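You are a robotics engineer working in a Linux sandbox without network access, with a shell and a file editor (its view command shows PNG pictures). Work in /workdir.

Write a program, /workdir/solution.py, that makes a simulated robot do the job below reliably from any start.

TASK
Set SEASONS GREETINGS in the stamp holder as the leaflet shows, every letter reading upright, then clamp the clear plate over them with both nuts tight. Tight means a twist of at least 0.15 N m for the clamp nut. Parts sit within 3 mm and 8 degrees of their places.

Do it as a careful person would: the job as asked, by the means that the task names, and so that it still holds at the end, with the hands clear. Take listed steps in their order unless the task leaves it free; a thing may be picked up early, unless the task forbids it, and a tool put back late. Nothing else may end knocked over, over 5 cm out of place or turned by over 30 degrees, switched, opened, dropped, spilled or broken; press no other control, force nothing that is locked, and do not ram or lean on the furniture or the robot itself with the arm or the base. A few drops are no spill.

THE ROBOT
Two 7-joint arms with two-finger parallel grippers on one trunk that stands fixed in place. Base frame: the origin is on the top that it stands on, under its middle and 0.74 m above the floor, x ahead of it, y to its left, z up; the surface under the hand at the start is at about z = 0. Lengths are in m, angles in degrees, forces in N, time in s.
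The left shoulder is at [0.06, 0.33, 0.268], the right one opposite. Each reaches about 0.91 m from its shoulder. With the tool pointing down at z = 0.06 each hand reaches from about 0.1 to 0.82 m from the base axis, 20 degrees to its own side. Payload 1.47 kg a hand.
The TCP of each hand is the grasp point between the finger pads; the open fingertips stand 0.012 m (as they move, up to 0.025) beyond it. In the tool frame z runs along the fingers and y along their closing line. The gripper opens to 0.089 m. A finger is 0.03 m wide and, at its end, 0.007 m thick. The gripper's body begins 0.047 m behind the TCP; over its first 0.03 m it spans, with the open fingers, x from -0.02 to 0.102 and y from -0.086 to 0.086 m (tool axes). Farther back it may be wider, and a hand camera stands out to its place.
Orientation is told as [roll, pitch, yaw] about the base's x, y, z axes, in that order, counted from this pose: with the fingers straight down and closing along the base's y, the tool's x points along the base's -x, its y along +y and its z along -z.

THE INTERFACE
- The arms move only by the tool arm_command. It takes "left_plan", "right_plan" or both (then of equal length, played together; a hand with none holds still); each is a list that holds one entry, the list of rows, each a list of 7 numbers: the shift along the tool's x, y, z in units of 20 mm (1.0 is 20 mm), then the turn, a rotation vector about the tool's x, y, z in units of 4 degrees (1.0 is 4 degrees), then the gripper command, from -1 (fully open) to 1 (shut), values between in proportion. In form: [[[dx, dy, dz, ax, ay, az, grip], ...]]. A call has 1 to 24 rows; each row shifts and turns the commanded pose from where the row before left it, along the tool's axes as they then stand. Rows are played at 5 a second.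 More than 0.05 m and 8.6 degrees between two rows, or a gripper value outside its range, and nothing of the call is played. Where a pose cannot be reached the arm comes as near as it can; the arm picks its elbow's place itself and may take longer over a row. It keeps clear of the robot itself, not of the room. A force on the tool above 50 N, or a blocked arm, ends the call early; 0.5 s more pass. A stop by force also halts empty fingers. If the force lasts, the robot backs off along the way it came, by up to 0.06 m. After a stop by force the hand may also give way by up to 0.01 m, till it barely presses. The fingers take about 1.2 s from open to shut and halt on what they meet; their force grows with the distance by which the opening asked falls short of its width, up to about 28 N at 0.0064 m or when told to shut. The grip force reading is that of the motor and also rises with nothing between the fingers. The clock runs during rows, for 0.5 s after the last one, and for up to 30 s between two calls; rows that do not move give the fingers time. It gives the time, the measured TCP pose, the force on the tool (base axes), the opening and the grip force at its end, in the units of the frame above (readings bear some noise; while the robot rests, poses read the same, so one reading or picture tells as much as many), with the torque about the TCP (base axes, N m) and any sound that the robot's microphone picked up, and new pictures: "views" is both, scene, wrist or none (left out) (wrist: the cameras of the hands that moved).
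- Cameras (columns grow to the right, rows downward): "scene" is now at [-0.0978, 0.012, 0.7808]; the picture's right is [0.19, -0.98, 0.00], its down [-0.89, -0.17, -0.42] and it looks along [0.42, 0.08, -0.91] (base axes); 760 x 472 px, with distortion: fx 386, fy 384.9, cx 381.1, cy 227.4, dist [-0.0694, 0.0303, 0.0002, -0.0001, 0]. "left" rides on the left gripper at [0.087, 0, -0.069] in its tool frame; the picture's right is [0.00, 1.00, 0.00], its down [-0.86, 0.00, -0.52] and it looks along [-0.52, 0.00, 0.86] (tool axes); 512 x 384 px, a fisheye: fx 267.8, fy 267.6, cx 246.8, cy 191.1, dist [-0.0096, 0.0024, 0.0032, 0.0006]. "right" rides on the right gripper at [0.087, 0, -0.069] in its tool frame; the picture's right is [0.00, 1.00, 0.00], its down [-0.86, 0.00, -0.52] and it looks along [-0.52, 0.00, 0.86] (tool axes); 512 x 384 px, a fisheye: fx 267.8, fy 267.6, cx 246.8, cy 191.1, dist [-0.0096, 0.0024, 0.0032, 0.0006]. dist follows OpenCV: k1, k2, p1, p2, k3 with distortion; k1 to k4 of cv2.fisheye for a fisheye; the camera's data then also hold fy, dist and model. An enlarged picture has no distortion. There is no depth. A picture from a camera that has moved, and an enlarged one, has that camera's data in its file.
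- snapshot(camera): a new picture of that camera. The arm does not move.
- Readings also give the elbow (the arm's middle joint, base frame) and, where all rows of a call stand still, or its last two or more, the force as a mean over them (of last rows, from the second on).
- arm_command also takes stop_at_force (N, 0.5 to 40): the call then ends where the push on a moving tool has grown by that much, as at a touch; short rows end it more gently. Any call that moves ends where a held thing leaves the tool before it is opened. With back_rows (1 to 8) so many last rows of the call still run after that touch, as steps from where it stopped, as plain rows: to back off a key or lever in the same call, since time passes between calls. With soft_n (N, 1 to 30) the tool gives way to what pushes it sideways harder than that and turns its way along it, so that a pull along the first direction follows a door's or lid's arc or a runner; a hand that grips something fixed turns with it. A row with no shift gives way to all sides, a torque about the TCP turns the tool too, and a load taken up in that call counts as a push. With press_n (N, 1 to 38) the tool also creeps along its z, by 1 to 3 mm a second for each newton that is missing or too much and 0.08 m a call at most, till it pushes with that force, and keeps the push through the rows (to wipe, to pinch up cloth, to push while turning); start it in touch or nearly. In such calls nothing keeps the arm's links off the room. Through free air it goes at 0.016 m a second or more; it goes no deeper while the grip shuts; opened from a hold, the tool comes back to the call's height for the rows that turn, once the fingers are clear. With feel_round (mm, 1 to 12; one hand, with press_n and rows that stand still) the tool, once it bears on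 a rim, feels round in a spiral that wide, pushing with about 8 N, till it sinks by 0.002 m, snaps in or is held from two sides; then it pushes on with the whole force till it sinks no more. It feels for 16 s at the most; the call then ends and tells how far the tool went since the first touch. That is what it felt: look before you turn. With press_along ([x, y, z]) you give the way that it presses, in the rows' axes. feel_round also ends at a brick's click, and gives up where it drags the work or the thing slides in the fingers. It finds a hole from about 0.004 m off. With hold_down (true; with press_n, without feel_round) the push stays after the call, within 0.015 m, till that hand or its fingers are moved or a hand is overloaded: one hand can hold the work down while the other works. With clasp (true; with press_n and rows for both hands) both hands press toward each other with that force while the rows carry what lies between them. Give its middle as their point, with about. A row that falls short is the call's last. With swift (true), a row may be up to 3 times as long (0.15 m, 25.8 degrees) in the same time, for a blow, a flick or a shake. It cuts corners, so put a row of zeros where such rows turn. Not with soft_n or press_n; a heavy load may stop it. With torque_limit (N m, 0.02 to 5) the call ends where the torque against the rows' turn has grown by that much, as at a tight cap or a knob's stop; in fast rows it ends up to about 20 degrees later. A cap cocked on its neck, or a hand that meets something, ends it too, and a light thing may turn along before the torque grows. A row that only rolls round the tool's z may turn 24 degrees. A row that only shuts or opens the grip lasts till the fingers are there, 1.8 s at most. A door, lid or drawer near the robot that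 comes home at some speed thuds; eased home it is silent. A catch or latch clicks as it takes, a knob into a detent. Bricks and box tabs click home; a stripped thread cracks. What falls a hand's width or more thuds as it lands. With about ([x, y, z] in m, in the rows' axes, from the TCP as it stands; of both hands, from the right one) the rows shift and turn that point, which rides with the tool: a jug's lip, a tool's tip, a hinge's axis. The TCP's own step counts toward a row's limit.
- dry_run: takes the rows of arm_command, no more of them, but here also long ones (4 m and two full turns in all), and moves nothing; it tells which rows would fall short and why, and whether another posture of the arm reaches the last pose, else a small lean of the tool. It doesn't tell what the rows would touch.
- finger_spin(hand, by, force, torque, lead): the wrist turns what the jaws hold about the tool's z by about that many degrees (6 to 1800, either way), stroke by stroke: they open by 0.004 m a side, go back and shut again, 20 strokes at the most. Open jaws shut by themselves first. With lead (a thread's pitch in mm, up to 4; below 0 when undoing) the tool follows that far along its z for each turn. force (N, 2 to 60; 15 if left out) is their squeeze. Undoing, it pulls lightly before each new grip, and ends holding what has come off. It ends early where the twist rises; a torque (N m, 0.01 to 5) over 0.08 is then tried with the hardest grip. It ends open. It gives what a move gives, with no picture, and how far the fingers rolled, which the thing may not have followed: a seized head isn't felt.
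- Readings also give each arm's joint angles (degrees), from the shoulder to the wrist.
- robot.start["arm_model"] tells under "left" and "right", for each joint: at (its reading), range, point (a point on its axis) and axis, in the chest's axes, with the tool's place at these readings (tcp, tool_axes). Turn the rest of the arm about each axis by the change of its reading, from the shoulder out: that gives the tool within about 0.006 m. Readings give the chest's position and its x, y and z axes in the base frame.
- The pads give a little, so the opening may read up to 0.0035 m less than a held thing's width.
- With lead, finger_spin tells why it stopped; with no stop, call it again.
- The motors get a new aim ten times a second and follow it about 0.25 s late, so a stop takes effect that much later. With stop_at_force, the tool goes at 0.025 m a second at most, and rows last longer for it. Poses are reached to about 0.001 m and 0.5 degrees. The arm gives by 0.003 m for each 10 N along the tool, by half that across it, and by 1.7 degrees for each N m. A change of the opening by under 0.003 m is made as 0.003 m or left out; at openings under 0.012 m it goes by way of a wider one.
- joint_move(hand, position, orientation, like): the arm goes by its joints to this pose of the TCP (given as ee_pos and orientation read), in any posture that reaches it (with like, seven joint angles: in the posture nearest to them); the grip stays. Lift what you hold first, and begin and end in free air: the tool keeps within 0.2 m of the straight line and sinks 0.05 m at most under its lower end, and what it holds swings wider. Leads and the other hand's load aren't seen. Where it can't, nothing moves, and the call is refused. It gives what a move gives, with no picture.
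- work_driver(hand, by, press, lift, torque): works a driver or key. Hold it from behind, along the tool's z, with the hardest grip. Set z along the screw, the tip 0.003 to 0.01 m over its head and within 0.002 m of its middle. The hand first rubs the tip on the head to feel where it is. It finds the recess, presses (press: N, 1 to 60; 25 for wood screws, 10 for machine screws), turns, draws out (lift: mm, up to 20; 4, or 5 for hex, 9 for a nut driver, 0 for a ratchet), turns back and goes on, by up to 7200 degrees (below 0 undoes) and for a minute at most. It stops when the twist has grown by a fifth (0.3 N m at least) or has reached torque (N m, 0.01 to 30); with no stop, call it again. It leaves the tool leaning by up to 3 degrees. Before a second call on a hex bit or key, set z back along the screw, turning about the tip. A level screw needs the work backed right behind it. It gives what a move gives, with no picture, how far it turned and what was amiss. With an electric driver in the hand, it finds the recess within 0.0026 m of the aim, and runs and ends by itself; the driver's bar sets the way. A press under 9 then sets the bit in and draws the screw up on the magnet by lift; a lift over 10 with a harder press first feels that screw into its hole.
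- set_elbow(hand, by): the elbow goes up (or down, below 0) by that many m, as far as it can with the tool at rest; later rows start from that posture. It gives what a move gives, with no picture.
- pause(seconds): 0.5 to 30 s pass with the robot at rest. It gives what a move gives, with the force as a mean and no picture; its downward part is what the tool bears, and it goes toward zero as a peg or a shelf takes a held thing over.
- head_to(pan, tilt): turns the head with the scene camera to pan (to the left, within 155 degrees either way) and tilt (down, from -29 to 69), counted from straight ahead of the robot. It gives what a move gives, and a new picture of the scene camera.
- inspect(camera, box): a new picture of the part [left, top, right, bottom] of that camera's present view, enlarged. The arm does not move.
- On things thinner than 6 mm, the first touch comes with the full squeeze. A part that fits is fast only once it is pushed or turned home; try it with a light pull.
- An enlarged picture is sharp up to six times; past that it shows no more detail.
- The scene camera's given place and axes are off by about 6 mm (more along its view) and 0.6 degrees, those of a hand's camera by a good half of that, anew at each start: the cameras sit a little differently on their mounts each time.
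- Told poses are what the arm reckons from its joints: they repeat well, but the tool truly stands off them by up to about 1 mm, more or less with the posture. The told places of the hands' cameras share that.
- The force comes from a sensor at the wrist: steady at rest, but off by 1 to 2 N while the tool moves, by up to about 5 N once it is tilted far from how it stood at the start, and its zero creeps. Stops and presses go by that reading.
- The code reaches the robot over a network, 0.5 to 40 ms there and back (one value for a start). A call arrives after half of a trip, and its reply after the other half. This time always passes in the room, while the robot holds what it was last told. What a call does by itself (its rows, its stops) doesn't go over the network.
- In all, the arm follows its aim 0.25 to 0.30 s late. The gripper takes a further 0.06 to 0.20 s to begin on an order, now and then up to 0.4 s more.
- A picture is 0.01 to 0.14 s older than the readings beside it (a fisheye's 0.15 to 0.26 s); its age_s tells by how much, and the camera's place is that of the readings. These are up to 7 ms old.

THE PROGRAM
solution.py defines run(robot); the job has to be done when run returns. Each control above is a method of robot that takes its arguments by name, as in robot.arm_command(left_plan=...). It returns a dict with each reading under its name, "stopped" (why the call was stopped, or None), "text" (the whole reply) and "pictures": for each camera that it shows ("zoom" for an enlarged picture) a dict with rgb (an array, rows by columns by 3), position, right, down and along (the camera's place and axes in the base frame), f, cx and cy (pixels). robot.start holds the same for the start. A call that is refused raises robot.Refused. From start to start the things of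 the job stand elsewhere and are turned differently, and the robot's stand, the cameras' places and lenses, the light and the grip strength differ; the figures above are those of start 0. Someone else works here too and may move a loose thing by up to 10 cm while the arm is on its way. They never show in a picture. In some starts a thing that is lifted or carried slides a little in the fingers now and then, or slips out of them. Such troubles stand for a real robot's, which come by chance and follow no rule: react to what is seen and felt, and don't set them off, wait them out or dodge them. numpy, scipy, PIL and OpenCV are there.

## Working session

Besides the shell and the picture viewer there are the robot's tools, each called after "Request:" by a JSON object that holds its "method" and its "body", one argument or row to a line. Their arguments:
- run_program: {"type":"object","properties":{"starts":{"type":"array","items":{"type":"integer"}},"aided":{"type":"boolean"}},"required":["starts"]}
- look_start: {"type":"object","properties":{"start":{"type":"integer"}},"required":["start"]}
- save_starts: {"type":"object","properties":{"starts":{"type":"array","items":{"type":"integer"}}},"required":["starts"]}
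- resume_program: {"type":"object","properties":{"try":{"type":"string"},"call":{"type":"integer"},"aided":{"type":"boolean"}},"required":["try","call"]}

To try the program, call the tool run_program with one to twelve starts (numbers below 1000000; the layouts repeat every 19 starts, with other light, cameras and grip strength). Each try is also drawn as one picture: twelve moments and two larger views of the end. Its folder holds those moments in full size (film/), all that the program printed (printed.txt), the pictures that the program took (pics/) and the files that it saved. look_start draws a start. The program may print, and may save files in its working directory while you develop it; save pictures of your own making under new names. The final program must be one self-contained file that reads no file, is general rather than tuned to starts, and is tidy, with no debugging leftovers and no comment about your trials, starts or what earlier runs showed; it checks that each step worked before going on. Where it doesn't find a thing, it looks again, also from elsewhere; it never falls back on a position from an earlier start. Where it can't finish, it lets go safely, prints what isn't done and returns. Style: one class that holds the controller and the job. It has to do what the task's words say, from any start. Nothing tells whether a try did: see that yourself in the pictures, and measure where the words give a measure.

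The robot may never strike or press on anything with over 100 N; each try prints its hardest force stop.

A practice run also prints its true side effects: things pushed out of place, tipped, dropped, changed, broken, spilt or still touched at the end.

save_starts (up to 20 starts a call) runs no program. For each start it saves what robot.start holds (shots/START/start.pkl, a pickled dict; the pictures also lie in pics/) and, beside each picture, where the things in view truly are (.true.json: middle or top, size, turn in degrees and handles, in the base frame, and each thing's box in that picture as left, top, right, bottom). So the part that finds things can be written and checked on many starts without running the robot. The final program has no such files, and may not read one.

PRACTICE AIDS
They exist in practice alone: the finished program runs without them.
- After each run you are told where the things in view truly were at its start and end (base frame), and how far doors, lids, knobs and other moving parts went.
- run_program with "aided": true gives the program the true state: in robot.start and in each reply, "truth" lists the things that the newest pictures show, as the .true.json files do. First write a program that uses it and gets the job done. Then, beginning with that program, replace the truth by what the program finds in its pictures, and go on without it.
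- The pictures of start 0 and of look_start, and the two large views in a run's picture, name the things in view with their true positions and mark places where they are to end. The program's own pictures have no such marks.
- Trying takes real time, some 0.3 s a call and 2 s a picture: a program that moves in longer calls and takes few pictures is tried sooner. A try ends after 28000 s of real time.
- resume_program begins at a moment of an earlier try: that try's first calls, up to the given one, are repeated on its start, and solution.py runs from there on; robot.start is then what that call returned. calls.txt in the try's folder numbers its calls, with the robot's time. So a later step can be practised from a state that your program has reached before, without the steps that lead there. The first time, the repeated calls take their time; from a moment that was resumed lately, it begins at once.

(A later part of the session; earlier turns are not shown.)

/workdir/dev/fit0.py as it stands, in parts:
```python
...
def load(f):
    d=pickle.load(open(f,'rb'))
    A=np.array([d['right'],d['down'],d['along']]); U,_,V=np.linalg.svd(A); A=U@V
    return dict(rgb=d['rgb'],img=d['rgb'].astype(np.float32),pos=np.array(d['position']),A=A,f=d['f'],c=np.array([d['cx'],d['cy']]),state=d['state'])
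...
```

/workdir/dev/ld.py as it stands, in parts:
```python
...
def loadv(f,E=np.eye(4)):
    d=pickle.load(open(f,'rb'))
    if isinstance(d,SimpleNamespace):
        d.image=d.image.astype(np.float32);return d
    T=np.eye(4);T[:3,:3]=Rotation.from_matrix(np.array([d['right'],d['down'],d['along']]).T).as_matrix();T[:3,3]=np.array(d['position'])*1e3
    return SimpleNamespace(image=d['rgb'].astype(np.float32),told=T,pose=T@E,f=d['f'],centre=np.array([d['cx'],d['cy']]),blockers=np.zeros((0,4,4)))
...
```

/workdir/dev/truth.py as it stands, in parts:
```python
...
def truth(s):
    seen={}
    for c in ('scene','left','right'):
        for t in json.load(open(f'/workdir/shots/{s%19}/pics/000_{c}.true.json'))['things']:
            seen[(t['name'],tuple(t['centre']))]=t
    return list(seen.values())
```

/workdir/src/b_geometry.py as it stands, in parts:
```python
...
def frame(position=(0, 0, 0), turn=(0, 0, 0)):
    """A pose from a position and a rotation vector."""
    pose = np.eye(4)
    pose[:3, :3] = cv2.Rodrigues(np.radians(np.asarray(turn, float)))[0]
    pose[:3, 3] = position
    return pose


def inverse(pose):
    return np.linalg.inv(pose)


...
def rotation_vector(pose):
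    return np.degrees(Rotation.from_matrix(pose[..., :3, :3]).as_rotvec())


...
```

```bash
cd /workdir; cat src/d_pictures.py src/d_search.py src/e_arm.py
```

```text
# ------------------------------------------------------------------------------------ pictures
# A view is a pinhole picture: its image, the camera's pose, focal length f and centre, and the
# boxes that block its sight.

def project(view, points):
    local = (np.asarray(points, float) - view.pose[:3, 3]) @ view.pose[:3, :3]
    return local[..., :2] / np.maximum(local[..., 2:], 1.0) * view.f + view.centre


def along_sight(view, point, height):
    """The point at that height which the view shows at the same pixel."""
    eye = view.pose[:3, 3]
    return eye + (point - eye) * (height - eye[2]) / (point[2] - eye[2])


def point_at(view, pixel, height):
    ahead = moved(view.pose, np.append((pixel - view.centre) / view.f, 1.0))
    return along_sight(view, ahead, height)


def pixel_size(view, point):
    return float((point - view.pose[:3, 3]) @ view.pose[:3, 2]) / view.f


def in_picture(view, pixels, margin=2):
    height, width = view.image.shape[:2]
    return np.all((pixels > margin) & (pixels < (width - 1 - margin, height - 1 - margin)), axis=-1)


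def shows(view, points):
    return in_picture(view, project(view, points)) & ~hidden(points, view.pose[:3, 3], view.blockers)


def without(view, solids):
    """The view with what these boxes cover painted out."""
    image = view.image.copy()
    cube = np.array(list(itertools.product((-1, 1), repeat=3)))
    for solid in solids:
        outline = cv2.convexHull(np.clip(project(view, moved(solid, cube)), -1e4, 1e4).astype(np.int32))
        cv2.fillConvexPoly(image, outline, (np.nan,) * 3)
    return SimpleNamespace(**{**vars(view), "image": image, "blockers": np.vstack([view.blockers, solids])})


def colours_at(image, pixels):
    grid = pixels.astype(np.float32).reshape(len(pixels), -1, 2)
    values = cv2.remap(image, grid[..., 0], grid[..., 1], cv2.INTER_LINEAR, borderMode=cv2.BORDER_REPLICATE)
    return values.reshape(pixels.shape[:-1] + image.shape[2:])


def plane_points(pose, half, step):
    """A grid on a pose's xy plane; as in a picture from above, rows run along -x, columns along -y."""
    x, y = (np.arange(round(h / step), -round(h / step) - 1, -1) * step for h in half)
    return moved(pose, np.stack(np.broadcast_arrays(x[:, None], y[None], 0.0), axis=-1))


def flattened(view, points):
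    """The picture as it falls on a grid of points."""
    pixels = project(view, points)
    row, column = len(pixels) // 2, pixels.shape[1] // 2
    stride = np.linalg.norm(pixels[row, column] - pixels[row, column - 1])
    image = cv2.GaussianBlur(view.image, (0, 0), 0.4 * stride) if stride > 1.5 else view.image
    return colours_at(image, pixels)


def find_edges(view, points, directions, reach):
    """The picture's edge nearest to each point: its pixel, its normal and how far it is trusted."""
    size = pixel_size(view, points.mean(axis=0))
    reach = max(reach / size, 1.5)
    step = max(0.5, reach / 12, 0.12 / size)
    pixels = project(view, points)
    tangents = unit(project(view, points + 0.1 * directions) - pixels)
    normals = tangents[:, ::-1] * (1, -1)
    count = math.ceil(reach / step) + 3
    offsets = np.arange(-count, count + 1) * step
    line = pixels[:, None] + normals[:, None] * offsets[:, None]
    spread = max(1.0, 0.3 / size)
    profile = sum(colours_at(view.image, line + tangents[:, None] * spread * k) for k in (-1, 0, 1))
    profile = np.log(profile / 3 + 20)
    slope = np.linalg.norm(profile[:, 4:] + profile[:, 3:-1] - profile[:, 1:-3] - profile[:, :-4], axis=2) / 2
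    slope = np.nan_to_num(slope)
    inner, offsets = slope[:, 1:-1], offsets[3:-3]
    peaks = (inner >= slope[:, 2:]) & (inner >= slope[:, :-2])
    best = np.argmax(peaks * np.sqrt(np.minimum(inner, 0.4)) * np.exp(-(offsets / reach) ** 2), axis=1)
    rows = np.arange(len(points))
    before, at, after = slope[rows, best], slope[rows, best + 1], slope[rows, best + 2]
    fraction = np.clip(0.5 * (before - after) / (before - 2 * at + after - 1e-9), -1, 1)
    found = pixels + normals * (offsets[best] + step * fraction)[:, None]
    return found, normals, np.clip((at * peaks[rows, best] - 0.015) / 0.06, 0, 1)


def match_edges(view, shape, pose, reach):
    """The share of a shape that the view shows, those points, and the picture's edges nearest to them."""
    points, directions = seen_edges(shape, pose, view.pose[:3, 3])
    shown = shows(view, moved(pose, points))
    if shown.sum() < 12:
        return None
    points, directions = points[shown], directions[shown] @ pose[:3, :3].T
    return (shown.mean(), points, *find_edges(view, moved(pose, points), directions, reach))


def fit_shape(view, shape, pose, reaches, sigmas, anchor=None, axes=np.eye(4)):
    """Lay a shape's edges on those of a view.

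    The sigmas tell how far the shape may shift along and turn about the given axes, counted from
    the anchor.  Gives the pose and its support: the share of the shape's edges that the picture bears
    out, in the direction where that share is least.
    """
    anchor = pose if anchor is None else anchor
    eye, camera = view.pose[:3, 3], view.pose[:3, :3]
    size = pixel_size(view, pose[:3, 3])
    noise = 0.12 + 0.4 * size
    stiffness = np.kron(np.eye(2), axes[:3, :3].T) / np.asarray(sigmas, float)[:, None]
    for reach in reaches:
        matches = match_edges(view, shape, pose, reach)
        if matches is None:
            return pose, 0.0
        share, points, found, normals, trust = matches
        for _ in range(3):
            world = moved(pose, points)
            local = (world - eye) @ camera
            error = np.sum((project(view, world) - found) * normals, axis=1) * size
            slant = -np.sum(normals * local[:, :2], axis=1) / local[:, 2]
            pull = np.column_stack([normals, slant]) @ camera.T * (view.f * size / local[:, 2:])
            jacobian = np.hstack([pull, np.radians(np.cross(world - pose[:3, 3], pull))])
            weight = trust / (1 + (error / max(noise, reach / 3)) ** 2) / (2 * noise) ** 2
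            strain = stiffness @ np.r_[(pose - anchor)[:3, 3], rotation_vector(pose @ inverse(anchor))]
            step = -np.linalg.solve(jacobian.T * weight @ jacobian + stiffness.T @ stiffness,
                                    jacobian.T @ (weight * error) + stiffness.T @ strain)
            pose = placed(frame(turn=step[3:]) @ pose, pose[:3, 3] + step[:3])
    borne = trust * np.exp(-(error / (2 * noise)) ** 2)
    weakest = np.linalg.eigvals(np.linalg.solve(normals.T @ normals + 1e-3 * np.eye(2),
                                                normals.T * borne @ normals)).real.min()
    return pose, float(weakest * min(1, 0.25 + share))


def calibrate(views, shape, seen_poses, pose, mount_sigmas, pose_sigmas):
    """How a camera sits on its mount, and the shape's pose, from where each view alone shows the shape."""
    matches = [match_edges(view, shape, seen, 0.8) for view, seen in zip(views, seen_poses)]
    sigmas = np.r_[mount_sigmas, pose_sigmas, np.full(3 * len(views), 0.05)]

    def errors(values):
        mount, place = frame(values[:3], values[3:6]), pose @ frame(values[6:9], values[9:12])
        result = [values / sigmas]
        for view, shift, (_, points, found, normals, trust) in zip(views, values[12:].reshape(-1, 3), matches):
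            camera = SimpleNamespace(pose=frame(shift) @ view.pose @ mount, f=view.f, centre=view.centre)
            miss = np.sum((project(camera, moved(place, points)) - found) * normals, axis=1)
            result.append(trust * miss)
        return np.concatenate(result)

    values = least_squares(errors, np.zeros(len(sigmas)), x_scale="jac", max_nfev=10).x
    values = least_squares(errors, values, loss="soft_l1", x_scale="jac", max_nfev=15).x
    return frame(values[:3], values[3:6]), pose @ frame(values[6:9], values[9:12])


# ------------------------------------------------------------------------------ finding things

def hues(image):
    """How red and how yellow each pixel is."""
    logs = np.log(cv2.GaussianBlur(image, (0, 0), 1.0) + 4)
    return logs[..., 0] - logs[..., 1], logs[..., 1] - logs[..., 2]


def coloured_like(kind, image):
    red, yellow = hues(image)
    if kind == "nut":
        return (yellow - red > 0.36) & (red > -0.06) & (red < 0.6)
    if kind == "peg":
        return (red > 0) & (yellow > 0.08) & (yellow < 0.75) & (yellow > red - 0.02)
    return (red > 0.17) & (red < 0.62) & (yellow > 0.05) & (yellow < red + 0.04)


def patches(mask, least):
    """The pixels (column, row) of each connected patch of a mask that has that many."""
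    count, labels, stats, _ = cv2.connectedComponentsWithStats(mask.astype(np.uint8))
    found = []
    for label in range(1, count):
        left, top, width, height, area = stats[label]
        if area >= least:
            found.append(np.argwhere(labels[top:top + height, left:left + width] == label)[:, ::-1] + (left, top))
    return found


def resampled(view, point, size, half):
    """The part of a view that lies round a point, with pixels of the given size."""
    scale = pixel_size(view, point) / size
    image = cv2.GaussianBlur(view.image, (0, 0), 0.4 / scale) if scale < 0.7 else view.image
    shift = np.asarray(half) - scale * project(view, point)
    image = cv2.warpAffine(image, np.c_[scale * np.eye(2), shift], (2 * half[0] + 1, 2 * half[1] + 1),
                           borderMode=cv2.BORDER_REPLICATE)
    return SimpleNamespace(image=image, pose=view.pose, f=view.f * scale, centre=view.centre * scale + shift)


def edge_evidence(image):
    """For eight directions of an edge's normal: how clearly each pixel has such an edge, from 0 to 1."""
    logs = np.log(image + 20)
    right, down = (cv2.Sobel(logs, cv2.CV_32F, *order) / 8 for order in ((1, 0), (0, 1)))
    slopes = np.array([np.linalg.norm(right * math.cos(turn) + down * math.sin(turn), axis=2)
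                       for turn in np.arange(8) * np.pi / 8])
    return np.nan_to_num(np.clip((slopes - 1.2 * np.roll(slopes, 4, axis=0) - 0.012) / 0.05, 0, 1))


def search(view, shape, poses, span, kind=None, count=4):
    """Shift each of the poses across the line of sight; gives those whose edges then match best."""
    eye, centre = view.pose[:3, 3], poses[0][:3, 3]
    half = math.ceil(1.3 * np.linalg.norm(shape[0][:, :3], axis=1).max()) + span + 2
    small = resampled(view, centre, 1.0, (half, half))
    maps = [0.5 * (layer + cv2.dilate(layer, np.ones((3, 3)))) - 0.45 for layer in edge_evidence(small.image)]
    maps.append(coloured_like(kind, small.image) - np.float32(1))
    windows = sliding_window_view(np.array(maps), (2 * span + 1, 2 * span + 1), axis=(1, 2))
    inside = KINDS[kind].inside if kind else np.zeros((0, 3))
    found = []
    for pose in poses:
        points, directions = seen_edges(shape, pose, eye)
        world = moved(pose, np.vstack([points, inside]))
        pixels = project(small, world)
        along = project(small, moved(pose, points + directions)) - pixels[:len(points)]
        layers = np.r_[np.round(np.arctan2(along[:, 0], -along[:, 1]) * 8 / np.pi) % 8, [8] * len(inside)]
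        corners = np.clip(np.round(pixels) - span, 0, 2 * (half - span))
        layers, columns, rows = np.c_[layers, corners][shows(view, world)].astype(int).T
        scores = windows[layers, rows, columns].sum(axis=0)
        shift = np.array(np.unravel_index(np.argmax(scores), scores.shape))[::-1] - span
        shift = view.pose[:3, :2] @ shift * pixel_size(small, pose[:3, 3])
        found.append((scores.max(), frame(shift) @ pose))
    return [pose for _, pose in sorted(found, key=lambda entry: -entry[0])[:count]]


def locate(view, shape, poses, span, sigmas, kind=None, count=4, **prior):
    """The best fit of a shape near some poses, and its support."""
    fits = [fit_shape(view, shape, pose, (2.5, 1.8, 1.2, 0.8, 0.6), sigmas, **prior)
            for pose in search(view, shape, poses, span, kind, count)]
    return max(fits, key=lambda fit: fit[1])


def turned_about(pose, turns):
    return [pose @ frame(turn=(0, 0, turn)) for turn in turns]


def brown_bars(view, height, length):
    """The poses, with y along them, of the brown patches that are about that long."""
    mask = cv2.morphologyEx(coloured_like("plate", view.image).astype(np.uint8), cv2.MORPH_OPEN, np.ones((3, 3)))
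    found = []
    for pixels in patches(mask, 300):
        outline = cv2.convexHull(pixels)[:, 0]
        points = np.array([point_at(view, pixel, height)[:2] for pixel in outline], np.float32)
        middle, sides, turn = cv2.minAreaRect(points)
        if 0.8 * length < max(sides) < 1.3 * length and min(sides) < 0.5 * length:
            turn = (turn + 90 * (sides[0] > sides[1]) + 90) % 180 - 90
            found.append(frame((*middle, 0), (0, 0, turn)))
    return found


def find_holder(view, guesses):
    """The jig's pose as this view alone shows it, or None."""
    fits = [locate(view, HOLDER_SHAPE, turned_about(guess, (0, -2, 2, -4, 4)), 24, (9, 9, 6, 0.7, 0.7, 5), count=2)
            for guess in guesses]
    pose, support = max(fits, key=lambda fit: fit[1], default=(None, 0))
    return pose if support > 0.5 else None


def find_leaflet(view, jig):
    """The leaflet's pose, from where its white meets the table's wood, or None."""
    wood = np.clip(sum(hues(view.image)), 0.2, 0.45)
    rim = np.array([(0, y, -1, 0) for y in range(-200, 201, 20)]
                   + [(x, 214 * side, 0, side) for x in range(10, 111, 10) for side in (1, -1)], float)
    outer, inner = (np.c_[rim[:, :2] + away * rim[:, 2:], np.zeros(len(rim)), np.ones(len(rim))] for away in (4, -4))
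    shifts = np.array([frame((x, y, 1)) for x in range(120, 221, 2) for y in range(-150, 151, 3)])
    best, found = 0.1, None
    for turn in np.arange(-9, 9.1, 0.75):
        poses = jig @ shifts @ frame(turn=(0, 0, turn)) @ LEAFLET_LEAN
        outside, inside = (colours_at(wood, project(view, (poses @ points.T)[:, :3].transpose(0, 2, 1)))
                           for points in (outer, inner))
        scores = (outside - inside).mean(axis=1)
        if scores.max() > best:
            best, found = scores.max(), poses[np.argmax(scores)]
    if found is not None:
        found, _ = fit_shape(view, LEAFLET_SHAPE, found, (4, 3, 2), (5, 5, 0.1, 0.1, 0.5, 2))
    return found


def standardised(rows):
    return unit(rows - rows.mean(axis=-1, keepdims=True))


def letter_pictures(step, turns):
    """Every letter at every turn as flattened() would show it, cut to the disc that any turn leaves on a face."""
    half = round(7.5 / step)
    disc = np.hypot(*np.ogrid[-half:half + 1, -half:half + 1]) * step < 7.3
    rows = []
    for loops, turn in itertools.product(GLYPHS.values(), turns):
        fine = np.ones((8 * half + 4, 8 * half + 4), np.float32)
        spin = frame(turn=(0, 0, turn))[:2, :2]
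        cv2.fillPoly(fine, [np.round((4 * half + 1.5 - 4 / step * loop @ spin.T)[:, ::-1] * 16).astype(np.int32)
                            for loop in loops], 0, shift=4)
        rows.append(cv2.GaussianBlur(cv2.resize(fine, disc.shape, interpolation=cv2.INTER_AREA), (0, 0), 0.6)[disc])
    return SimpleNamespace(step=step, half=half, disc=disc, rows=standardised(np.array(rows)),
                           names=list(itertools.product(GLYPHS, turns)))


LETTERS_ANY_WAY = letter_pictures(0.5, range(0, 360, 5))
LETTERS_SQUARE = letter_pictures(0.2, range(0, 360, 90))


def read_letter(view, face, pictures, span):
    """The letter near a level face's middle: its name, the pose of its peg and how well it matches."""
    reach = (pictures.half + span) * pictures.step
    grey = flattened(view, plane_points(face, (reach, reach), pictures.step)).mean(axis=2)
    windows = sliding_window_view(grey, pictures.disc.shape)[:, :, pictures.disc]
    scores = standardised(windows) @ pictures.rows.T
    row, column, index = np.unravel_index(np.argmax(scores), scores.shape)
    letter, turn = pictures.names[index]
    shift = (span - row) * pictures.step, (span - column) * pictures.step
    return letter, face @ frame((*shift, -8), (0, 0, turn)), float(scores.max())


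def new_part(kind, pose, letter=None):
    return SimpleNamespace(kind=kind, pose=pose, letter=letter, fixed=False)


def find_standing_pegs(view):
    height = MAT_TOP + 35
    size = pixel_size(view, point_at(view, np.array(view.image.shape[1::-1]) / 2, height))
    grey = cv2.GaussianBlur(view.image.mean(axis=2), (0, 0), 0.7)
    ground = cv2.morphologyEx(grey, cv2.MORPH_CLOSE, np.ones((round(2 / size) * 2 + 1,) * 2))
    found = []
    for pixels in patches(grey < 0.55 * ground, 10 / size ** 2):
        if 6 < np.ptp(pixels, axis=0).max() * size < 17:
            face = frame(point_at(view, (pixels.min(axis=0) + pixels.max(axis=0)) / 2, height))
            letter, pose, score = read_letter(view, face, LETTERS_ANY_WAY, 4)
            if score > 0.82 and in_picture(view, project(view, face[:3, 3]), 9 / size):
                pose, support = fit_shape(view, LETTER_SHAPES[letter], pose, (1, 0.7), (2, 2, 0.1, 0.1, 0.1, 4))
                found.append((support, new_part("peg", pose, letter)))
    return found


def find_nuts(view):
    found = []
    for pixels in patches(coloured_like("nut", view.image), 150):
        middle = point_at(view, pixels.mean(axis=0), 12)
        size = pixel_size(view, middle)
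        if 120 < len(pixels) * size ** 2 < 900 and in_picture(view, pixels, 1).all():
            pose, support = locate(view, NUT_SHAPE, [placed(turn, middle) for turn in leanings(15, 90)], 6,
                                   (4, 4, 3, 15, 15, 1), "nut")
            found.append((support, new_part("nut", pose)))
    return found


def find_plates(view):
    found = []
    for guess in brown_bars(view, 28, 108):
        pose, support = locate(view, PLATE_SHAPE, turned_about(raised(guess, 12), (0, -3, 3)), 12,
                               (6, 6, 4, 2, 2, 5), "plate", count=2)
        found.append((support, new_part("plate", pose)))
    return found


def wooden_corners(view):
    """Where wood-coloured things have corners, each with its strength."""
    middle = point_at(view, np.array(view.image.shape[1::-1]) / 2 - 0.5, 15)
    half = np.array(view.image.shape[1::-1]) * pixel_size(view, middle) / 2
    small = resampled(view, middle, 1.0, half.astype(int))
    wood = cv2.morphologyEx(coloured_like("peg", small.image).astype(np.uint8), cv2.MORPH_OPEN, np.ones((6, 6)))
    near_wood = cv2.dilate(wood, np.ones((3, 3)))
    lines = np.array([cv2.GaussianBlur(layer * near_wood, (0, 0), 8) for layer in edge_evidence(small.image)])
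    strength = np.minimum(lines, np.roll(lines, 4, axis=0)).max(axis=0)
    peaks = np.argwhere((strength >= cv2.dilate(strength, np.ones((25, 25)))) & (strength > 0.03))
    found = [(strength[row, column], point_at(small, np.array([column, row]), 15)) for row, column in peaks
             if in_picture(small, np.array([column, row]), 14)]
    return [(strength, point) for strength, point in found if shows(view, point[None])[0]]


def find_fallen_peg(view, point):
    """A peg in any posture near a point, and its support."""
    middle = frame((0, 0, 9))
    poses = [pose @ middle for turn in leanings(12, 180)
             for pose in turned_about(placed(turn, point), range(0, 90, 18))]
    return locate(view, PEG_SHAPE, poses, 20, (4, 4, 3, 15, 15, 15), "peg", count=12)


# ---------------------------------------------------------------------------------- kinematics

def arm_geometry(model, reading):
    """An arm's joints and tool in the base frame, at the joint readings that its model is told for."""
    chest = np.eye(4)
    chest[:3, :3] = np.transpose(reading["chest axes"])
    chest[:3, 3] = np.multiply(reading["chest position"], 1000)
    tool = frame(np.multiply(model["tcp"], 1000))
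    tool[:3, :3] = Rotation.from_matrix(np.transpose(model["tool_axes"])).as_matrix()
    return SimpleNamespace(points=moved(chest, np.multiply(model["point"], 1000)),
                           axes=unit(np.array(model["axis"]) @ chest[:3, :3].T), tool=chest @ tool,
                           at=np.array(model["at"]), limits=np.array(model["range"]).T)


def forward(arm, angles):
    """For each row of joint angles: the tool's pose, and a point on and the axis of every joint."""
    motion = np.tile(np.eye(4), (len(angles), 1, 1))
    points, axes = [], []
    for point, axis, turns in zip(arm.points, arm.axes, np.radians(angles - arm.at).T):
        points.append(motion[:, :3, :3] @ point + motion[:, :3, 3])
        axes.append(motion[:, :3, :3] @ axis)
        step = np.tile(np.eye(4), (len(angles), 1, 1))
        step[:, :3, :3] = Rotation.from_rotvec(turns[:, None] * axis).as_matrix()
        step[:, :3, 3] = point - step[:, :3, :3] @ point
        motion = motion @ step
    return motion @ arm.tool, np.stack(points, axis=1), np.stack(axes, axis=1)


def solve(arm, poses):
    """Joint angles with the elbow straight up for each pose, and how far they are from the limits."""
    out = poses[:, :3, 3] - 250 * poses[:, :3, 2] - arm.points[0]
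    bearing = np.degrees(np.arctan2(out[:, 1], out[:, 0]))
    yaw = np.degrees(np.arctan2(-poses[:, 0, 1], poses[:, 1, 1]))
    sense = np.sign(arm.axes[0, 2])
    angles = np.tile([0.0, -10, 0, 125, 0, 60, 0], (len(poses), 1))
    angles[:, 0], angles[:, 6] = sense * bearing, sense * (bearing - yaw) - 180
    free = [0, 1, 3, 4, 5, 6]
    for _ in range(30):
        tools, points, axes = forward(arm, angles)
        turn = np.radians(rotation_vector(poses @ inverse(tools)))
        error = np.hstack([(poses - tools)[:, :3, 3] / 300, turn])
        miss = np.linalg.norm(error, axis=1)
        if miss.max() < 1e-3:
            break
        sway = np.concatenate([np.cross(axes, tools[:, None, :3, 3] - points) / 300, axes], axis=2)[:, free]
        step = np.degrees(np.linalg.solve(sway @ sway.transpose(0, 2, 1) + 1e-3 * np.eye(6),
                                          sway @ error[..., None])[..., 0])
        angles[:, free] += step * 20 / np.maximum(np.abs(step).max(axis=1, keepdims=True), 20)
    angles[:, 6] = (angles[:, 6] + 180) % 360 - 180
    slack = np.minimum(angles - arm.limits[0], arm.limits[1] - angles).min(axis=1)
    slack = np.minimum.reduce([slack, angles[:, 3] - 35, angles[:, 5] - 12, 110 - np.abs(angles[:, 4])])
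    return angles, np.where(miss < 5e-3, slack, -100)


def arm_solids(arm, angles, carried):
    """For each row of joint angles: boxes round the elbow, forearm and wrist, and those the tool carries."""
    tools, points, _ = forward(arm, angles)
    elbow, wrist = points[:, 3], points[:, 5]
    middles = np.stack([elbow, (2 * elbow + wrist) / 3, (elbow + 2 * wrist) / 3, wrist, points[:, 6]], axis=1)
    cubes = np.array([np.diag([half, half, half, 1.0]) for half in (80, 70, 60, 55, 48)])
    return np.concatenate([placed(np.tile(cubes, (len(angles), 1, 1, 1)), middles),
                           tools[:, None] @ carried], axis=1)
```

```bash
cd /workdir; cat dev/ld.py dev/base0.py dev/t3.py dev/t5.py dev/truth.py; cat solution.py | tail -40
```

```text
# load the src parts (all but the job) for offline work
import sys,glob,pickle,time,json
sys.path.insert(0,'/workdir/dev')
for _f in sorted(glob.glob('/workdir/src/*.py')): exec(compile(open(_f).read(),_f,'exec'))
from mont import mont
from truth import truth
np.set_printoptions(precision=2,suppress=True,linewidth=170)
def loadv(f,E=np.eye(4)):
    d=pickle.load(open(f,'rb'))
    if isinstance(d,SimpleNamespace):
        d.image=d.image.astype(np.float32);return d
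    T=np.eye(4);T[:3,:3]=Rotation.from_matrix(np.array([d['right'],d['down'],d['along']]).T).as_matrix();T[:3,3]=np.array(d['position'])*1e3
    return SimpleNamespace(image=d['rgb'].astype(np.float32),told=T,pose=T@E,f=d['f'],centre=np.array([d['cx'],d['cy']]),blockers=np.zeros((0,4,4)))
def overlay(v,shape,pose,z=1,im=None,col=(0,255,0)):
    if im is None: im=cv2.resize(v.image.astype(np.uint8),None,fx=z,fy=z,interpolation=cv2.INTER_CUBIC)
    P,D=seen_edges(shape,pose,v.pose[:3,3])
    for u in project(v,moved(pose,P)):
        cv2.circle(im,tuple(int(x) for x in (((u+.5)*z-.5)*16).clip(-1e6,1e6)),12,col,-1,cv2.LINE_AA,4)
    return im
def crop(im,v,p,z,w,h=None):
    return cv2.getRectSubPix(im,(w,h or w),tuple(float(x) for x in project(v,p)*z))
def wire(im,v,solids,z=1,col=(0,255,0)):
    C=np.array(list(itertools.product((-1,1),repeat=3)),float)
    for s in solids:
        u=(project(v,moved(s,C))*z).clip(-1e4,1e4).astype(int)
        for a in range(8):
            for b in (1,2,4):
                if not a&b: cv2.line(im,tuple(map(int,u[a])),tuple(map(int,u[a|b])),col,1,cv2.LINE_AA)
    return im
JIG={0:(340,10),1:(390,60),8:(390,60),9:(390,60),15:(390,60),17:(390,60),18:(390,60),2:(390,-40),5:(340,60),7:(340,10),14:(290,-40)}
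import numpy as np, time, pickle, cv2
from scipy.spatial.transform import Rotation as Rot
DOWN=np.diag([-1.,1,-1])
def rz(a): return Rot.from_euler('z',a,degrees=True).as_matrix()
def ry(a): return Rot.from_euler('y',a,degrees=True).as_matrix()
def rx(a): return Rot.from_euler('x',a,degrees=True).as_matrix()
class B:
    def __init__(s,robot):
        s.r=robot; s.st=dict(robot.start); s.grip={'left':-1.,'right':-1.}; s.n=0
    def up(s,r):
        s.st.update(r); return r
    def pose(s,h):
        return np.array(s.st[h+'_ee_pos']), Rot.from_euler('xyz',s.st[h+'_orientation'],degrees=True).as_matrix()@DOWN
    def rows(s,h,p1,R1,step=0.04,turn=8.,n=1):
        p0,R0=s.pose(h); p1=np.array(p1,float)
        w=Rot.from_matrix(R0.T@R1).as_rotvec()
        n=int(max(n,np.ceil(np.linalg.norm(p1-p0)/step),np.ceil(np.degrees(np.linalg.norm(w))/turn)))
        out=[]
        for i in range(n):
            Ri=R0@Rot.from_rotvec(w*i/n).as_matrix()
            out.append([*(Ri.T@(p1-p0)/n/0.02),*(np.degrees(w)/n/4),s.grip[h]])
        return [[float(x) for x in r] for r in out]
    def go(s,h,p,R,step=0.04,n=1,show=True,**kw):
        rows=s.rows(h,p,R,step,n=n)
        for i in range(0,len(rows),24):
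            t=time.time()
            r=s.up(s.r.arm_command(**{h+'_plan':[rows[i:i+24]]},**kw))
            if r['stopped']: break
        if show:
            q,Q=s.pose(h)
            (lambda *a:None)('go',h,'rows',len(rows),'t',r['clock'],'real %.1f'%(time.time()-t),'err mm',np.round((q-p)*1e3,1),'deg',np.round(np.degrees(Rot.from_matrix(Q@R.T).as_rotvec()),2),'F',r[h+'_ft_force'],'w',r[h+'_gripper_width'],'J',r[h+'_joint angles'],r['stopped'])
        return r
    def setw(s,h,w,n=1):
        s.grip[h]=float(np.clip(1-2*w/0.089,-1,1))
        r=s.up(s.r.arm_command(**{h+'_plan':[[[0,0,0,0,0,0,s.grip[h]]]*n]}))
        (lambda *a:None)('setw',w,r[h+'_gripper_width'],r[h+'_finger_force'],r['clock'],r[h+'_ft_force'],r[h+'_ee_pos'])
        return r
    def keep(s,name,pic,h=None):
        d=dict(pic); d['state']={k:v for k,v in s.st.items() if k not in('pictures','text','arm_model')}
        pickle.dump(d,open(name+'.pkl','wb')); return d
    def snap(s,cam,name):
        t=time.time(); r=s.r.snapshot(camera=cam); s.up(r)
        return s.keep(name,r['pictures'][cam])
    def zoom(s,cam,box,name):
        t=time.time(); r=s.r.inspect(camera=cam,box=[int(b) for b in box]); s.up(r)
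        return s.keep(name,r['pictures']['zoom'])
    def tozoom(s,h,pt,half,name):
        # zoom of hand camera round a base point, half = half-width in tan units
        p,R=s.pose(h)
        C=np.array([[0,1,0],[-0.8552,0,-0.5183],[-0.5183,0,0.8552]])
        q=C@(R.T@(np.array(pt)-p)-np.array([0.087,0,-0.069])); u=q[:2]/q[2]
        pts=np.array([[u[0]+a*half,u[1]+b*half] for a,b in((-1,0),(1,0),(0,-1),(0,1))])
        r=np.linalg.norm(pts,axis=1,keepdims=True); px=pts/r*np.arctan(r)*267.8+[246.8,191.1]
        box=[max(0,px[:,0].min()),max(0,px[:,1].min()),min(512,px[:,0].max()),min(384,px[:,1].max())]
        return s.zoom(h,box,name)
    def look(s,h,pt,R,d,half,name,off=-8):
        a=np.radians(31.2+off)
        t=np.array([0.087,0,-0.069])+d*np.array([-np.sin(a),0,np.cos(a)])
        p=np.array(pt)-R@t
        s.go(h,p,R); s.go(h,p,R,show=False)
        return s.tozoom(h,pt,half,name)
    def fk(s,h,q):
        if not hasattr(s,'m'):
            s.m=pickle.load(open('/workdir/shots/0/start.pkl','rb'))['arm_model']
        m=s.m[h];R=np.eye(3);t=np.zeros(3);pts=[];axs=[]
        for p,a,at,qi in zip(m['point'],m['axis'],m['at'],q):
            p=np.array(p);a=np.array(a)/np.linalg.norm(a)
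            pts.append(R@p+t);axs.append(R@a)
            Q=cv2.Rodrigues(a*np.radians(qi-at))[0]
            t=t+R@(p-Q@p);R=R@Q
        c=np.array([0,0,0.2678])
        return R@np.array(m['tcp'])+t+c,R@np.array(m['tool_axes']).T,np.array(pts)+c,np.array(axs)
    def ik(s,h,p,R,j3=0):
        sg=-1 if h=='left' else 1;p=np.array(p,float)
        w=p-R[:,2]*0.25;az=np.degrees(np.arctan2(w[1]+sg*0.33,w[0]-0.06))
        yaw=np.degrees(np.arctan2(-R[0,1],R[1,1]))
        q=np.array([sg*az-j3,-10,j3,125,0,60,sg*(az-yaw)-180.]);fr=[0,1,3,4,5,6]
        for i in range(60):
            t,Q,P,A=s.fk(h,q);e=np.r_[p-t,0.3*cv2.Rodrigues(R@Q.T)[0].ravel()]
            if np.linalg.norm(e)<1e-4:break
            J=np.r_[np.cross(A,t-P).T,0.3*A.T][:,fr]
            d=np.degrees(J.T@np.linalg.solve(J@J.T+1e-4*np.eye(6),e));q[fr]+=d*min(1,20/abs(d).max())
        q[6]=(q[6]+180)%360-180
        return q
    def jm(s,h,p,R,j3=0):
        q=s.ik(h,p,R,j3);t=time.time();c=s.st['clock']
        try:
            r=s.up(s.r.joint_move(hand=h,position=[float(x) for x in p],orientation=[float(x) for x in Rot.from_matrix(R@DOWN).as_euler('xyz',degrees=True)],like=[float(x) for x in q]))
        except s.r.Refused as e:
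            (lambda *a:None)('REFUSED',h,p,np.round(q),e);return None
        pp,Q=s.pose(h)
        (lambda *a:None)('jm',h,'dt %.1f real %.1f'%(r['clock']-c,time.time()-t),'err',np.round((pp-p)*1e3,1),np.round(np.degrees(Rot.from_matrix(Q@R.T).as_rotvec()),2),'want',np.round(q),'got',np.round(r[h+'_joint angles']),r['stopped'])
        return r
    def szoom(s,pt,half,name):
        p=s.st['scene0'];K=np.array([[p['f'],0,p['cx']],[0,p['fy'],p['cy']],[0,0,1]])
        q=np.array([p['right'],p['down'],p['along']])@(np.array(pt)-p['position'])
        u=cv2.projectPoints(q[None],np.zeros(3),np.zeros(3),K,p['dist'])[0].ravel();k=half*p['f']/q[2]
        return s.zoom('scene',[max(0,u[0]-k*1.6),max(0,u[1]-k),min(760,u[0]+k*1.6),min(472,u[1]+k)],name)
    def jlook(s,h,pt,R,d,half,name,off=-12):
        a=np.radians(31.2+off)
        t=np.array([0.087,0,-0.069])+d*np.array([-np.sin(a),0,np.cos(a)])
        p=np.array(pt)-R@t
        if s.jm(h,p,R) is None: print('refused',name); return
        return s.tozoom(h,pt,half,name)
exec(open('/workdir/dev/ld.py').read())
ims=[];store={}
for s in (1,2,5,7,8,9,14,15,17,18):
    t=time.time();d=f'/workdir/runs/006_start{s}/'
    v=loadv(d+'wide.pkl');J0=find_holder(v,brown_bars(v,33,248));J=frame((*JIG[s],0))
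    seen,sup=fit_shape(v,JIG_SHAPE,J0,(4,3,2,1.2),(9,9,6,.7,.7,3))
    E,_=calibrate([v],JIG_SHAPE,[seen],J,(5,5,8,.6,.6,.6),(.01,)*6);v.pose=v.told@E
    L=find_leaflet(v,J);t1=time.time()-t
    print(s,'J0',J0[:3,3]-J[:3,3],round(heading(J0),2),round(sup,2),'E',E[:3,3],rotation_vector(E),'leaf',(inverse(J)@L)[:3,3],rotation_vector(L@inverse(LEAFLET_LEAN)),round(t1,1))
    store[s]=(J,E,L)
    if s in(2,7,14,17):
        im=v.image.astype(np.uint8).copy();wire(im,v,J@JIG_SOLIDS[1:]);wire(im,v,J@ROOM_SOLIDS[[0,2]],col=(255,0,0));ims.append(overlay(v,LEAFLET_SHAPE,L,im=im,col=(255,0,255)))
    tr=truth(s);TP=np.array([np.array(t['centre'])*1e3 for t in tr]);got={};t=time.time();other=[]
    for i in range(3):
        for j in range(3):
            v=loadv(d+f't{i}{j}.pkl',E)
            for sup,p in find_standing_pegs(v):
                dd=np.linalg.norm(TP[:,:2]-p.pose[:2,3],axis=1);k=dd.argmin()
                if dd[k]>10 or tr[k]['name'][-1].upper()!=p.letter: print('   false',p.letter,p.pose[:3,3],round(sup,2));continue
                got[k]=(dd[k],abs((heading(p.pose)-tr[k]['yaw']-90+(90 if p.letter in'SNIO' else 180))%(180 if p.letter in'SNIO' else 360)-(90 if p.letter in'SNIO' else 180)),sup)
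            other+=[(p.kind,round(sup,2),p.pose[:3,3].round().tolist(),round(tilt(p.pose))) for sup,p in find_nuts(v)+find_plates(v)]
    g=np.array(list(got.values()));print('   standing',len(got),'of',sum(t['tilt']<5 for t in tr),'/',len(tr),'max err',g[:,:2].max(0),'min sup',g[:,2].min().round(2),round(time.time()-t,1),other)
pickle.dump(store,open('/workdir/scratch/store.pkl','wb'))
mont(ims,'/workdir/scratch/a.png',2)
exec(open('/workdir/dev/ld.py').read())
store=pickle.load(open('scratch/store.pkl','rb'));ims=[]
for s in map(int,sys.argv[1:]):
    J,E,L=store[s];d=f'/workdir/runs/006_start{s}/';tr=truth(s);TP=np.array([np.array(t['centre'])*1e3 for t in tr])
    vs=[loadv(d+f't{i}{j}.pkl',E) for i in range(3) for j in range(3)];parts=[];errs=[]
    for v in vs:
        v.blockers=grown(np.vstack([J@JIG_SOLIDS[[1,2,5,6]],L@LEAFLET_SOLIDS]),-1.5)
        parts+=[(sup,p) for sup,p in find_standing_pegs(v)+find_nuts(v)+find_plates(v) if sup>.45]
    print(s,'pegs',sorted(round(a,2) for a,p in parts if p.kind=='peg')[:3],[(p.kind,round(sup,2),round(tilt(p.pose))) for sup,p in parts if p.kind!='peg'])
    known=np.vstack([grown(p.pose@KINDS[p.kind].solids[:1 if p.kind=='plate' else 3],1) for sup,p in parts]+[grown(J@JIG_SOLIDS[[2,7,8]],1)])
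    vs=[without(v,known) for v in vs]
    F=[t_ for t_ in tr if t_['tilt']>5];FP=np.array([np.array(t_['centre'])*1e3 for t_ in F]);done=[];n=0;out=[]
    for it in range(7):
        cands=sorted([(st,k,p) for k,v in enumerate(vs) for st,p in wooden_corners(v) if not any(k==k2 and np.linalg.norm(p-q)<10 for k2,q in done)],key=lambda c:-c[0])
        st,k,p=cands[0];done.append((k,p))
        t=time.time();T,sup=find_fallen_peg(vs[k],p);c=moved(T,(0,0,-9.5));dd=np.linalg.norm(FP-along_sight(vs[k],c,12),axis=1).min()
        out.append('%.2f%s'%(sup,'*%d'%tilt(T) if dd<15 else ''))
        if sup>.5 or dd<20:
            v=loadv(d+f't{k//3}{k%3}.pkl',E);im=crop(overlay(v,PEG_SHAPE,T,2),v,c,2,190);cv2.putText(im,'%d %.2f'%(s,sup),(3,15),0,.5,(0,0,255),2);ims.append(im)
        if sup>.72: vs=[without(v,grown(T@PEG_SOLIDS,1)) for v in vs]
    print('   ',[t_['tilt'] for t_ in F],*out,round(time.time()-t,1))
mont(ims,'/workdir/scratch/a.png',8)
import json
def truth(s):
    seen={}
    for c in ('scene','left','right'):
        for t in json.load(open(f'/workdir/shots/{s%19}/pics/000_{c}.true.json'))['things']:
            seen[(t['name'],tuple(t['centre']))]=t
    return list(seen.values())
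        q=s.ik(h,p,R,j3);t=time.time();c=s.st['clock']
        try:
            r=s.up(s.r.joint_move(hand=h,position=[float(x) for x in p],orientation=[float(x) for x in Rot.from_matrix(R@DOWN).as_euler('xyz',degrees=True)],like=[float(x) for x in q]))
        except s.r.Refused as e:
            (lambda *a:None)('REFUSED',h,p,np.round(q),e);return None
        pp,Q=s.pose(h)
        (lambda *a:None)('jm',h,'dt %.1f real %.1f'%(r['clock']-c,time.time()-t),'err',np.round((pp-p)*1e3,1),np.round(np.degrees(Rot.from_matrix(Q@R.T).as_rotvec()),2),'want',np.round(q),'got',np.round(r[h+'_joint angles']),r['stopped'])
        return r
    def szoom(s,pt,half,name):
        p=s.st['scene0'];K=np.array([[p['f'],0,p['cx']],[0,p['fy'],p['cy']],[0,0,1]])
        q=np.array([p['right'],p['down'],p['along']])@(np.array(pt)-p['position'])
        u=cv2.projectPoints(q[None],np.zeros(3),np.zeros(3),K,p['dist'])[0].ravel();k=half*p['f']/q[2]
        return s.zoom('scene',[max(0,u[0]-k*1.6),max(0,u[1]-k),min(760,u[0]+k*1.6),min(472,u[1]+k)],name)
    def jlook(s,h,pt,R,d,half,name,off=-12):
        a=np.radians(31.2+off)
        t=np.array([0.087,0,-0.069])+d*np.array([-np.sin(a),0,np.cos(a)])
        p=np.array(pt)-R@t
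        if s.jm(h,p,R) is None: print('refused',name); return
        return s.tozoom(h,pt,half,name)
def run(robot):
    b=B(robot); b.st['scene0']=robot.start['pictures']['scene']
    b.jm('left',[0.33,0.39,0.34],rz(180)@DOWN)
    H=[0.34,0.01,0.033]
    for i,(y,t,d) in enumerate([(90,10,.27),(140,10,.27),(180,15,.27),(-90,10,.27),(-20,-15,.27)]):
        b.jlook('right',H,rz(y)@ry(t)@DOWN,d,0.55,'rh%d'%i)
    for n,p in (('I',(.259,-.03)),('S',(.28,-.101)),('G',(.254,-.151)),('R',(.423,-.043)),('A',(.233,-.286)),('O',(.306,-.309)),('E',(.374,-.301)),('N',(.442,-.265))):
        b.jlook('right',[*p,.045],rz(-60)@ry(15)@DOWN,0.21,0.15,'g'+n)
    b.jlook('right',[0.44,-0.2,0.03],rz(80)@ry(-10)@DOWN,0.33,0.6,'leafa')
    b.jlook('right',[0.56,-0.2,0.1],rz(50)@ry(-25)@DOWN,0.36,0.6,'leafb')
    b.jlook('right',[0.34,-0.1,0.04],rz(-20)@ry(-25)@DOWN,0.25,0.2,'stud0')
    b.jlook('right',[0.34,-0.1,0.04],rz(-90)@ry(-25)@DOWN,0.25,0.2,'stud1')
    for i,(y,t) in enumerate([(-90,-25),(180,-20),(130,10)]):
        b.jlook('right',[0.14,-0.02,0.005],rz(y)@ry(t)@DOWN,0.24,0.16,'nut%d'%i)
    for i,(y,t) in enumerate([(180,-10),(120,-20),(90,15)]):
        b.jlook('right',[0.165,0.185,0.01],rz(y)@ry(t)@DOWN,0.28,0.5,'plate%d'%i)
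    b.jlook('right',[0.3,0.22,0.02],rz(140)@ry(0)@DOWN,0.27,0.5,'rack0')
    b.jlook('right',[0.405,0.235,0.049],rz(100)@ry(15)@DOWN,0.21,0.15,'gT')
    b.jm('right',[0.33,-0.34,0.34],rz(180)@DOWN)
    b.szoom([0.55,0.0,0.1],0.25,'leafs')
    b.szoom([0.52,0.68,0.05],0.2,'tub')
```

View /workdir/start0/pics/000_scene.png

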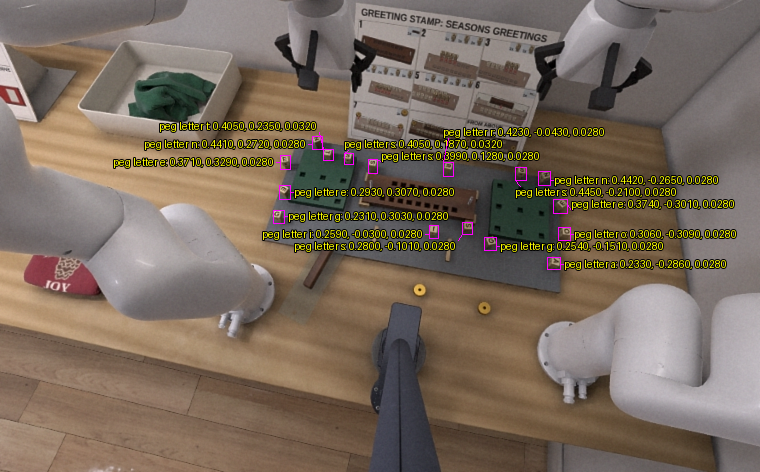

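```bash
cd /workdir; ls runs; ls runs/007_start0 runs/004_start0 | head -120; cat dev/mont.py; python3 - <<'E'
exec(open('/workdir/dev/ld.py').read())
v=loadv('runs/007_start0/leafs.pkl')
cv2.imwrite('scratch/b.png',cv2.resize(v.image.astype(np.uint8)[...,::-1],None,fx=1.7,fy=1.7,interpolation=cv2.INTER_CUBIC))
E
```

```text
002_start0
003_start0
004_start0
005_start0
006_start1
006_start14
006_start15
006_start17
006_start18
006_start2
006_start5
006_start7
006_start8
006_start9
007_start0
runs/004_start0:
calls.txt
film
film.png
holder0.pkl
holder1.pkl
holder10.pkl
holder2.pkl
holder3.pkl
holder4.pkl
holder5.pkl
holder6.pkl
holder7.pkl
holder8.pkl
holder9.pkl
leaf0.pkl
leaf1.pkl
lholder0.pkl
lholder1.pkl
lholder2.pkl
lholder3.pkl
nut0.pkl
nut1.pkl
nut2.pkl
pegI0.pkl
pegI1.pkl
pegI2.pkl
pegI3.pkl
pegI4.pkl
pegI5.pkl
pegR0.pkl
pegR1.pkl
pegR2.pkl
pegS0.pkl
pegS1.pkl
pegS2.pkl
pegS3.pkl
pegS4.pkl
pegS5.pkl
pics
plate0.pkl
plate1.pkl
plate2.pkl
plate3.pkl
plate4.pkl
plate5.pkl
printed.txt
sc.pkl
solution.py
stud0.pkl

runs/007_start0:
calls.txt
film
film.png
gA.pkl
gE.pkl
gG.pkl
gI.pkl
gN.pkl
gO.pkl
gR.pkl
gS.pkl
leafa.pkl
leafb.pkl
leafs.pkl
nut0.pkl
nut1.pkl
nut2.pkl
pics
plate0.pkl
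plate1.pkl
printed.txt
rack0.pkl
rh0.pkl
rh1.pkl
rh2.pkl
rh3.pkl
rh4.pkl
solution.py
stud0.pkl
stud1.pkl
tub.pkl
import sys,pickle,numpy as np
from PIL import Image, ImageDraw
def load(f):
    if f.endswith('.pkl'): return Image.fromarray(pickle.load(open(f,'rb'))['rgb'])
    return Image.open(f).convert('RGB')
def mont(files,out,cols=2,scale=1.0):
    ims=[load(f) if isinstance(f,str) else Image.fromarray(f) for f in files]
    if scale!=1: ims=[i.resize((int(i.width*scale),int(i.height*scale)),Image.LANCZOS) for i in ims]
    w=max(i.width for i in ims); h=max(i.height for i in ims)
    W=Image.new('RGB',(w*cols,h*((len(ims)+cols-1)//cols)))
    for j,i in enumerate(ims): W.paste(i,((j%cols)*w,(j//cols)*h))
    W.save(out)
if __name__=='__main__':
    mont(sys.argv[3:],'/workdir/scratch/a.png',int(sys.argv[1]),float(sys.argv[2]))
```

View /workdir/scratch/b.png

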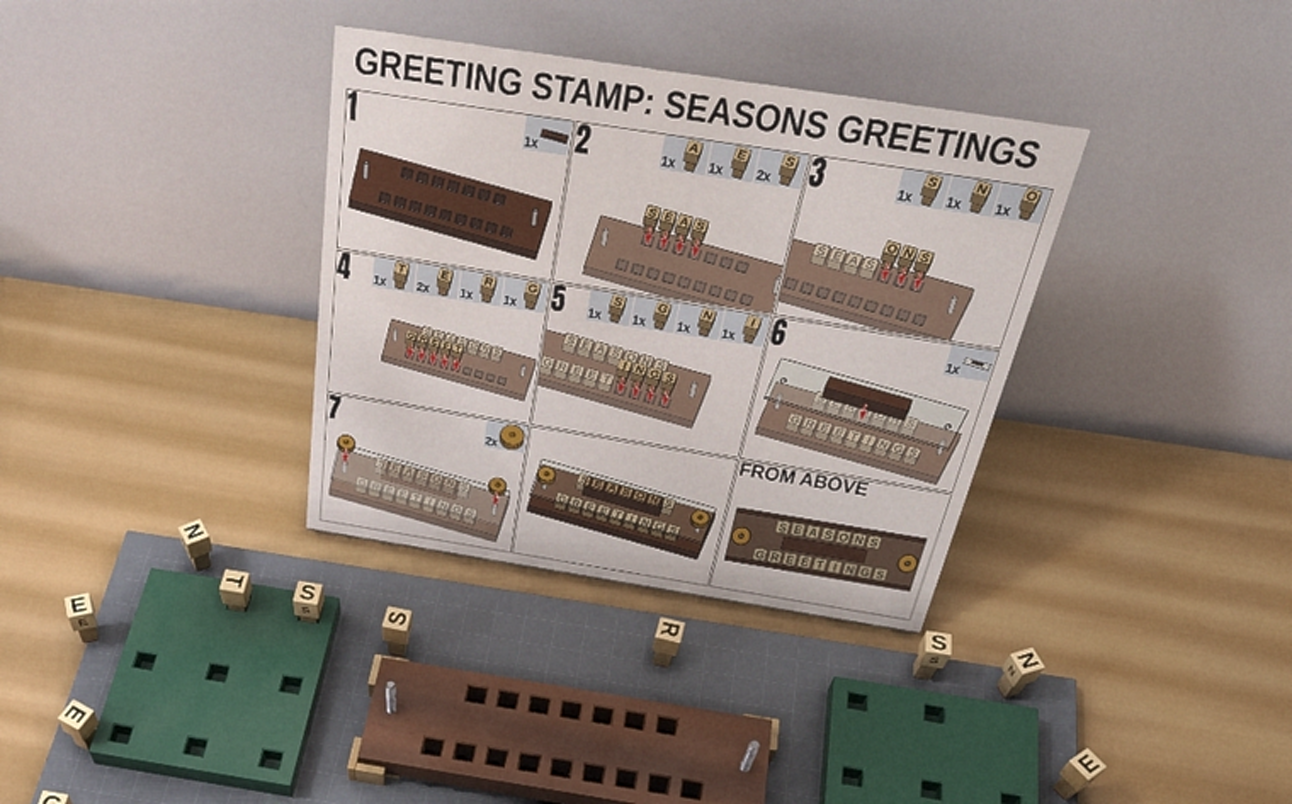

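```bash
cd /workdir; python3 - <<'E'
exec(open('/workdir/dev/ld.py').read())
for f in ('runs/007_start0/rh0.pkl','runs/007_start0/gA.pkl'):
    d=pickle.load(open(f,'rb'));st=d['state'];v=loadv(f)
    T=frame(np.multiply(st['right_ee_pos'],1000));T[:3,:3]=Rotation.from_euler('xyz',st['right_orientation'],degrees=True).as_matrix();T=T@TOOL_DOWN
    D=inverse(T@HAND_CAMERA)@v.told;print(D[:3,3],rotation_vector(D),d['f'],d['cx'],d['cy'],d['position'],d['right'],[k for k in d])
for s in (0,3,14):
    st=pickle.load(open(f'shots/{s}/start.pkl','rb'))
    for h in HANDS:
        T=frame(np.multiply(st[h+'_ee_pos'],1000));T[:3,:3]=Rotation.from_euler('xyz',st[h+'_orientation'],degrees=True).as_matrix();T=T@TOOL_DOWN
        p=st['pictures'][h];C=np.eye(4);C[:3,:3]=np.array([p['right'],p['down'],p['along']]).T;C[:3,3]=np.array(p['position'])*1e3
        D=inverse(T@HAND_CAMERA)@C;print(s,h,D[:3,3],rotation_vector(D),p['f'],p['cx'],p['cy'],T[:3,3],st[h+'_joint angles'])
print(st.keys())
print(truth(0)[0])
E
```

```text
[-0.27  0.98 -0.17] [ 0.12 -0.04 -0.  ] 391.1 257.7 352.1 [ 0.34 -0.03  0.3 ] [-1. -0. -0.] ['position', 'right', 'down', 'along', 'f', 'cx', 'cy', 'age_s', 'rgb', 'state']
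[ 0.43  0.02 -0.17] [ 0.01  0.03 -0.05] 1670.1 267.6 618.4 [ 0.23 -0.27  0.25] [0.87 0.5  0.01] ['position', 'right', 'down', 'along', 'f', 'cx', 'cy', 'age_s', 'rgb', 'state']
0 left [ 0.3   0.17 -0.48] [-0.02 -0.02 -0.07] 267.8 246.8 191.1 [414.  206.6 265.5] [37.6, -20.5, -16.2, 130.3, -6.0, 69.5, -155.4]
0 right [ 0.53  0.99 -0.05] [ 0.02 -0.03  0.02] 267.8 246.8 191.1 [ 413.6 -207.   311.1] [79.8, -33.2, -46.7, 122.5, -23.8, 82.4, -138.5]
3 left [ 0.65  0.12 -0.39] [ 0.04 -0.1   0.02] 267.8 246.8 191.1 [382.6 260.5 314.4] [67.7, -41.4, -39.4, 128.6, -24.9, 86.1, -142.2]
3 right [-0.2   1.03  0.04] [ 0.05 -0.05 -0.05] 267.8 246.8 191.1 [ 370.8 -126.1  317.1] [63.3, -23.4, -24.6, 122.9, -9.7, 78.7, -137.6]
14 left [-0.67  0.51 -0.27] [ 0.08  0.09 -0.05] 267.8 246.8 191.1 [387.8  53.8 317.5] [35.4, -10.0, 4.2, 112.9, 0.8, 77.0, -140.4]
14 right [ 0.05 -0.31 -0.65] [ 0.12 -0.03 -0.02] 267.8 246.8 191.1 [ 390.7 -346.   286.3] [-90.6, -69.7, 50.7, 129.3, 48.4, 103.9, 127.5]
dict_keys(['stopped', 'text', 'clock', 'left_ee_pos', 'left_orientation', 'left_ft_force', 'left_torque', 'left_gripper_width', 'left_finger_force', 'left_joint angles', 'left_elbow', 'right_ee_pos', 'right_orientation', 'right_ft_force', 'right_torque', 'right_gripper_width', 'right_finger_force', 'right_joint angles', 'right_elbow', 'chest position', 'chest axes', 'head pan, tilt', 'pictures', 'arm_model'])
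{'name': 'peg letter s', 'centre': [0.399, 0.128, 0.028], 'size': [0.016, 0.016, 0.035], 'yaw': -3.0, 'tilt': 0, 'foot_top_z': [0.01, 0.045], 'box': [441, 110, 462, 126]}
```

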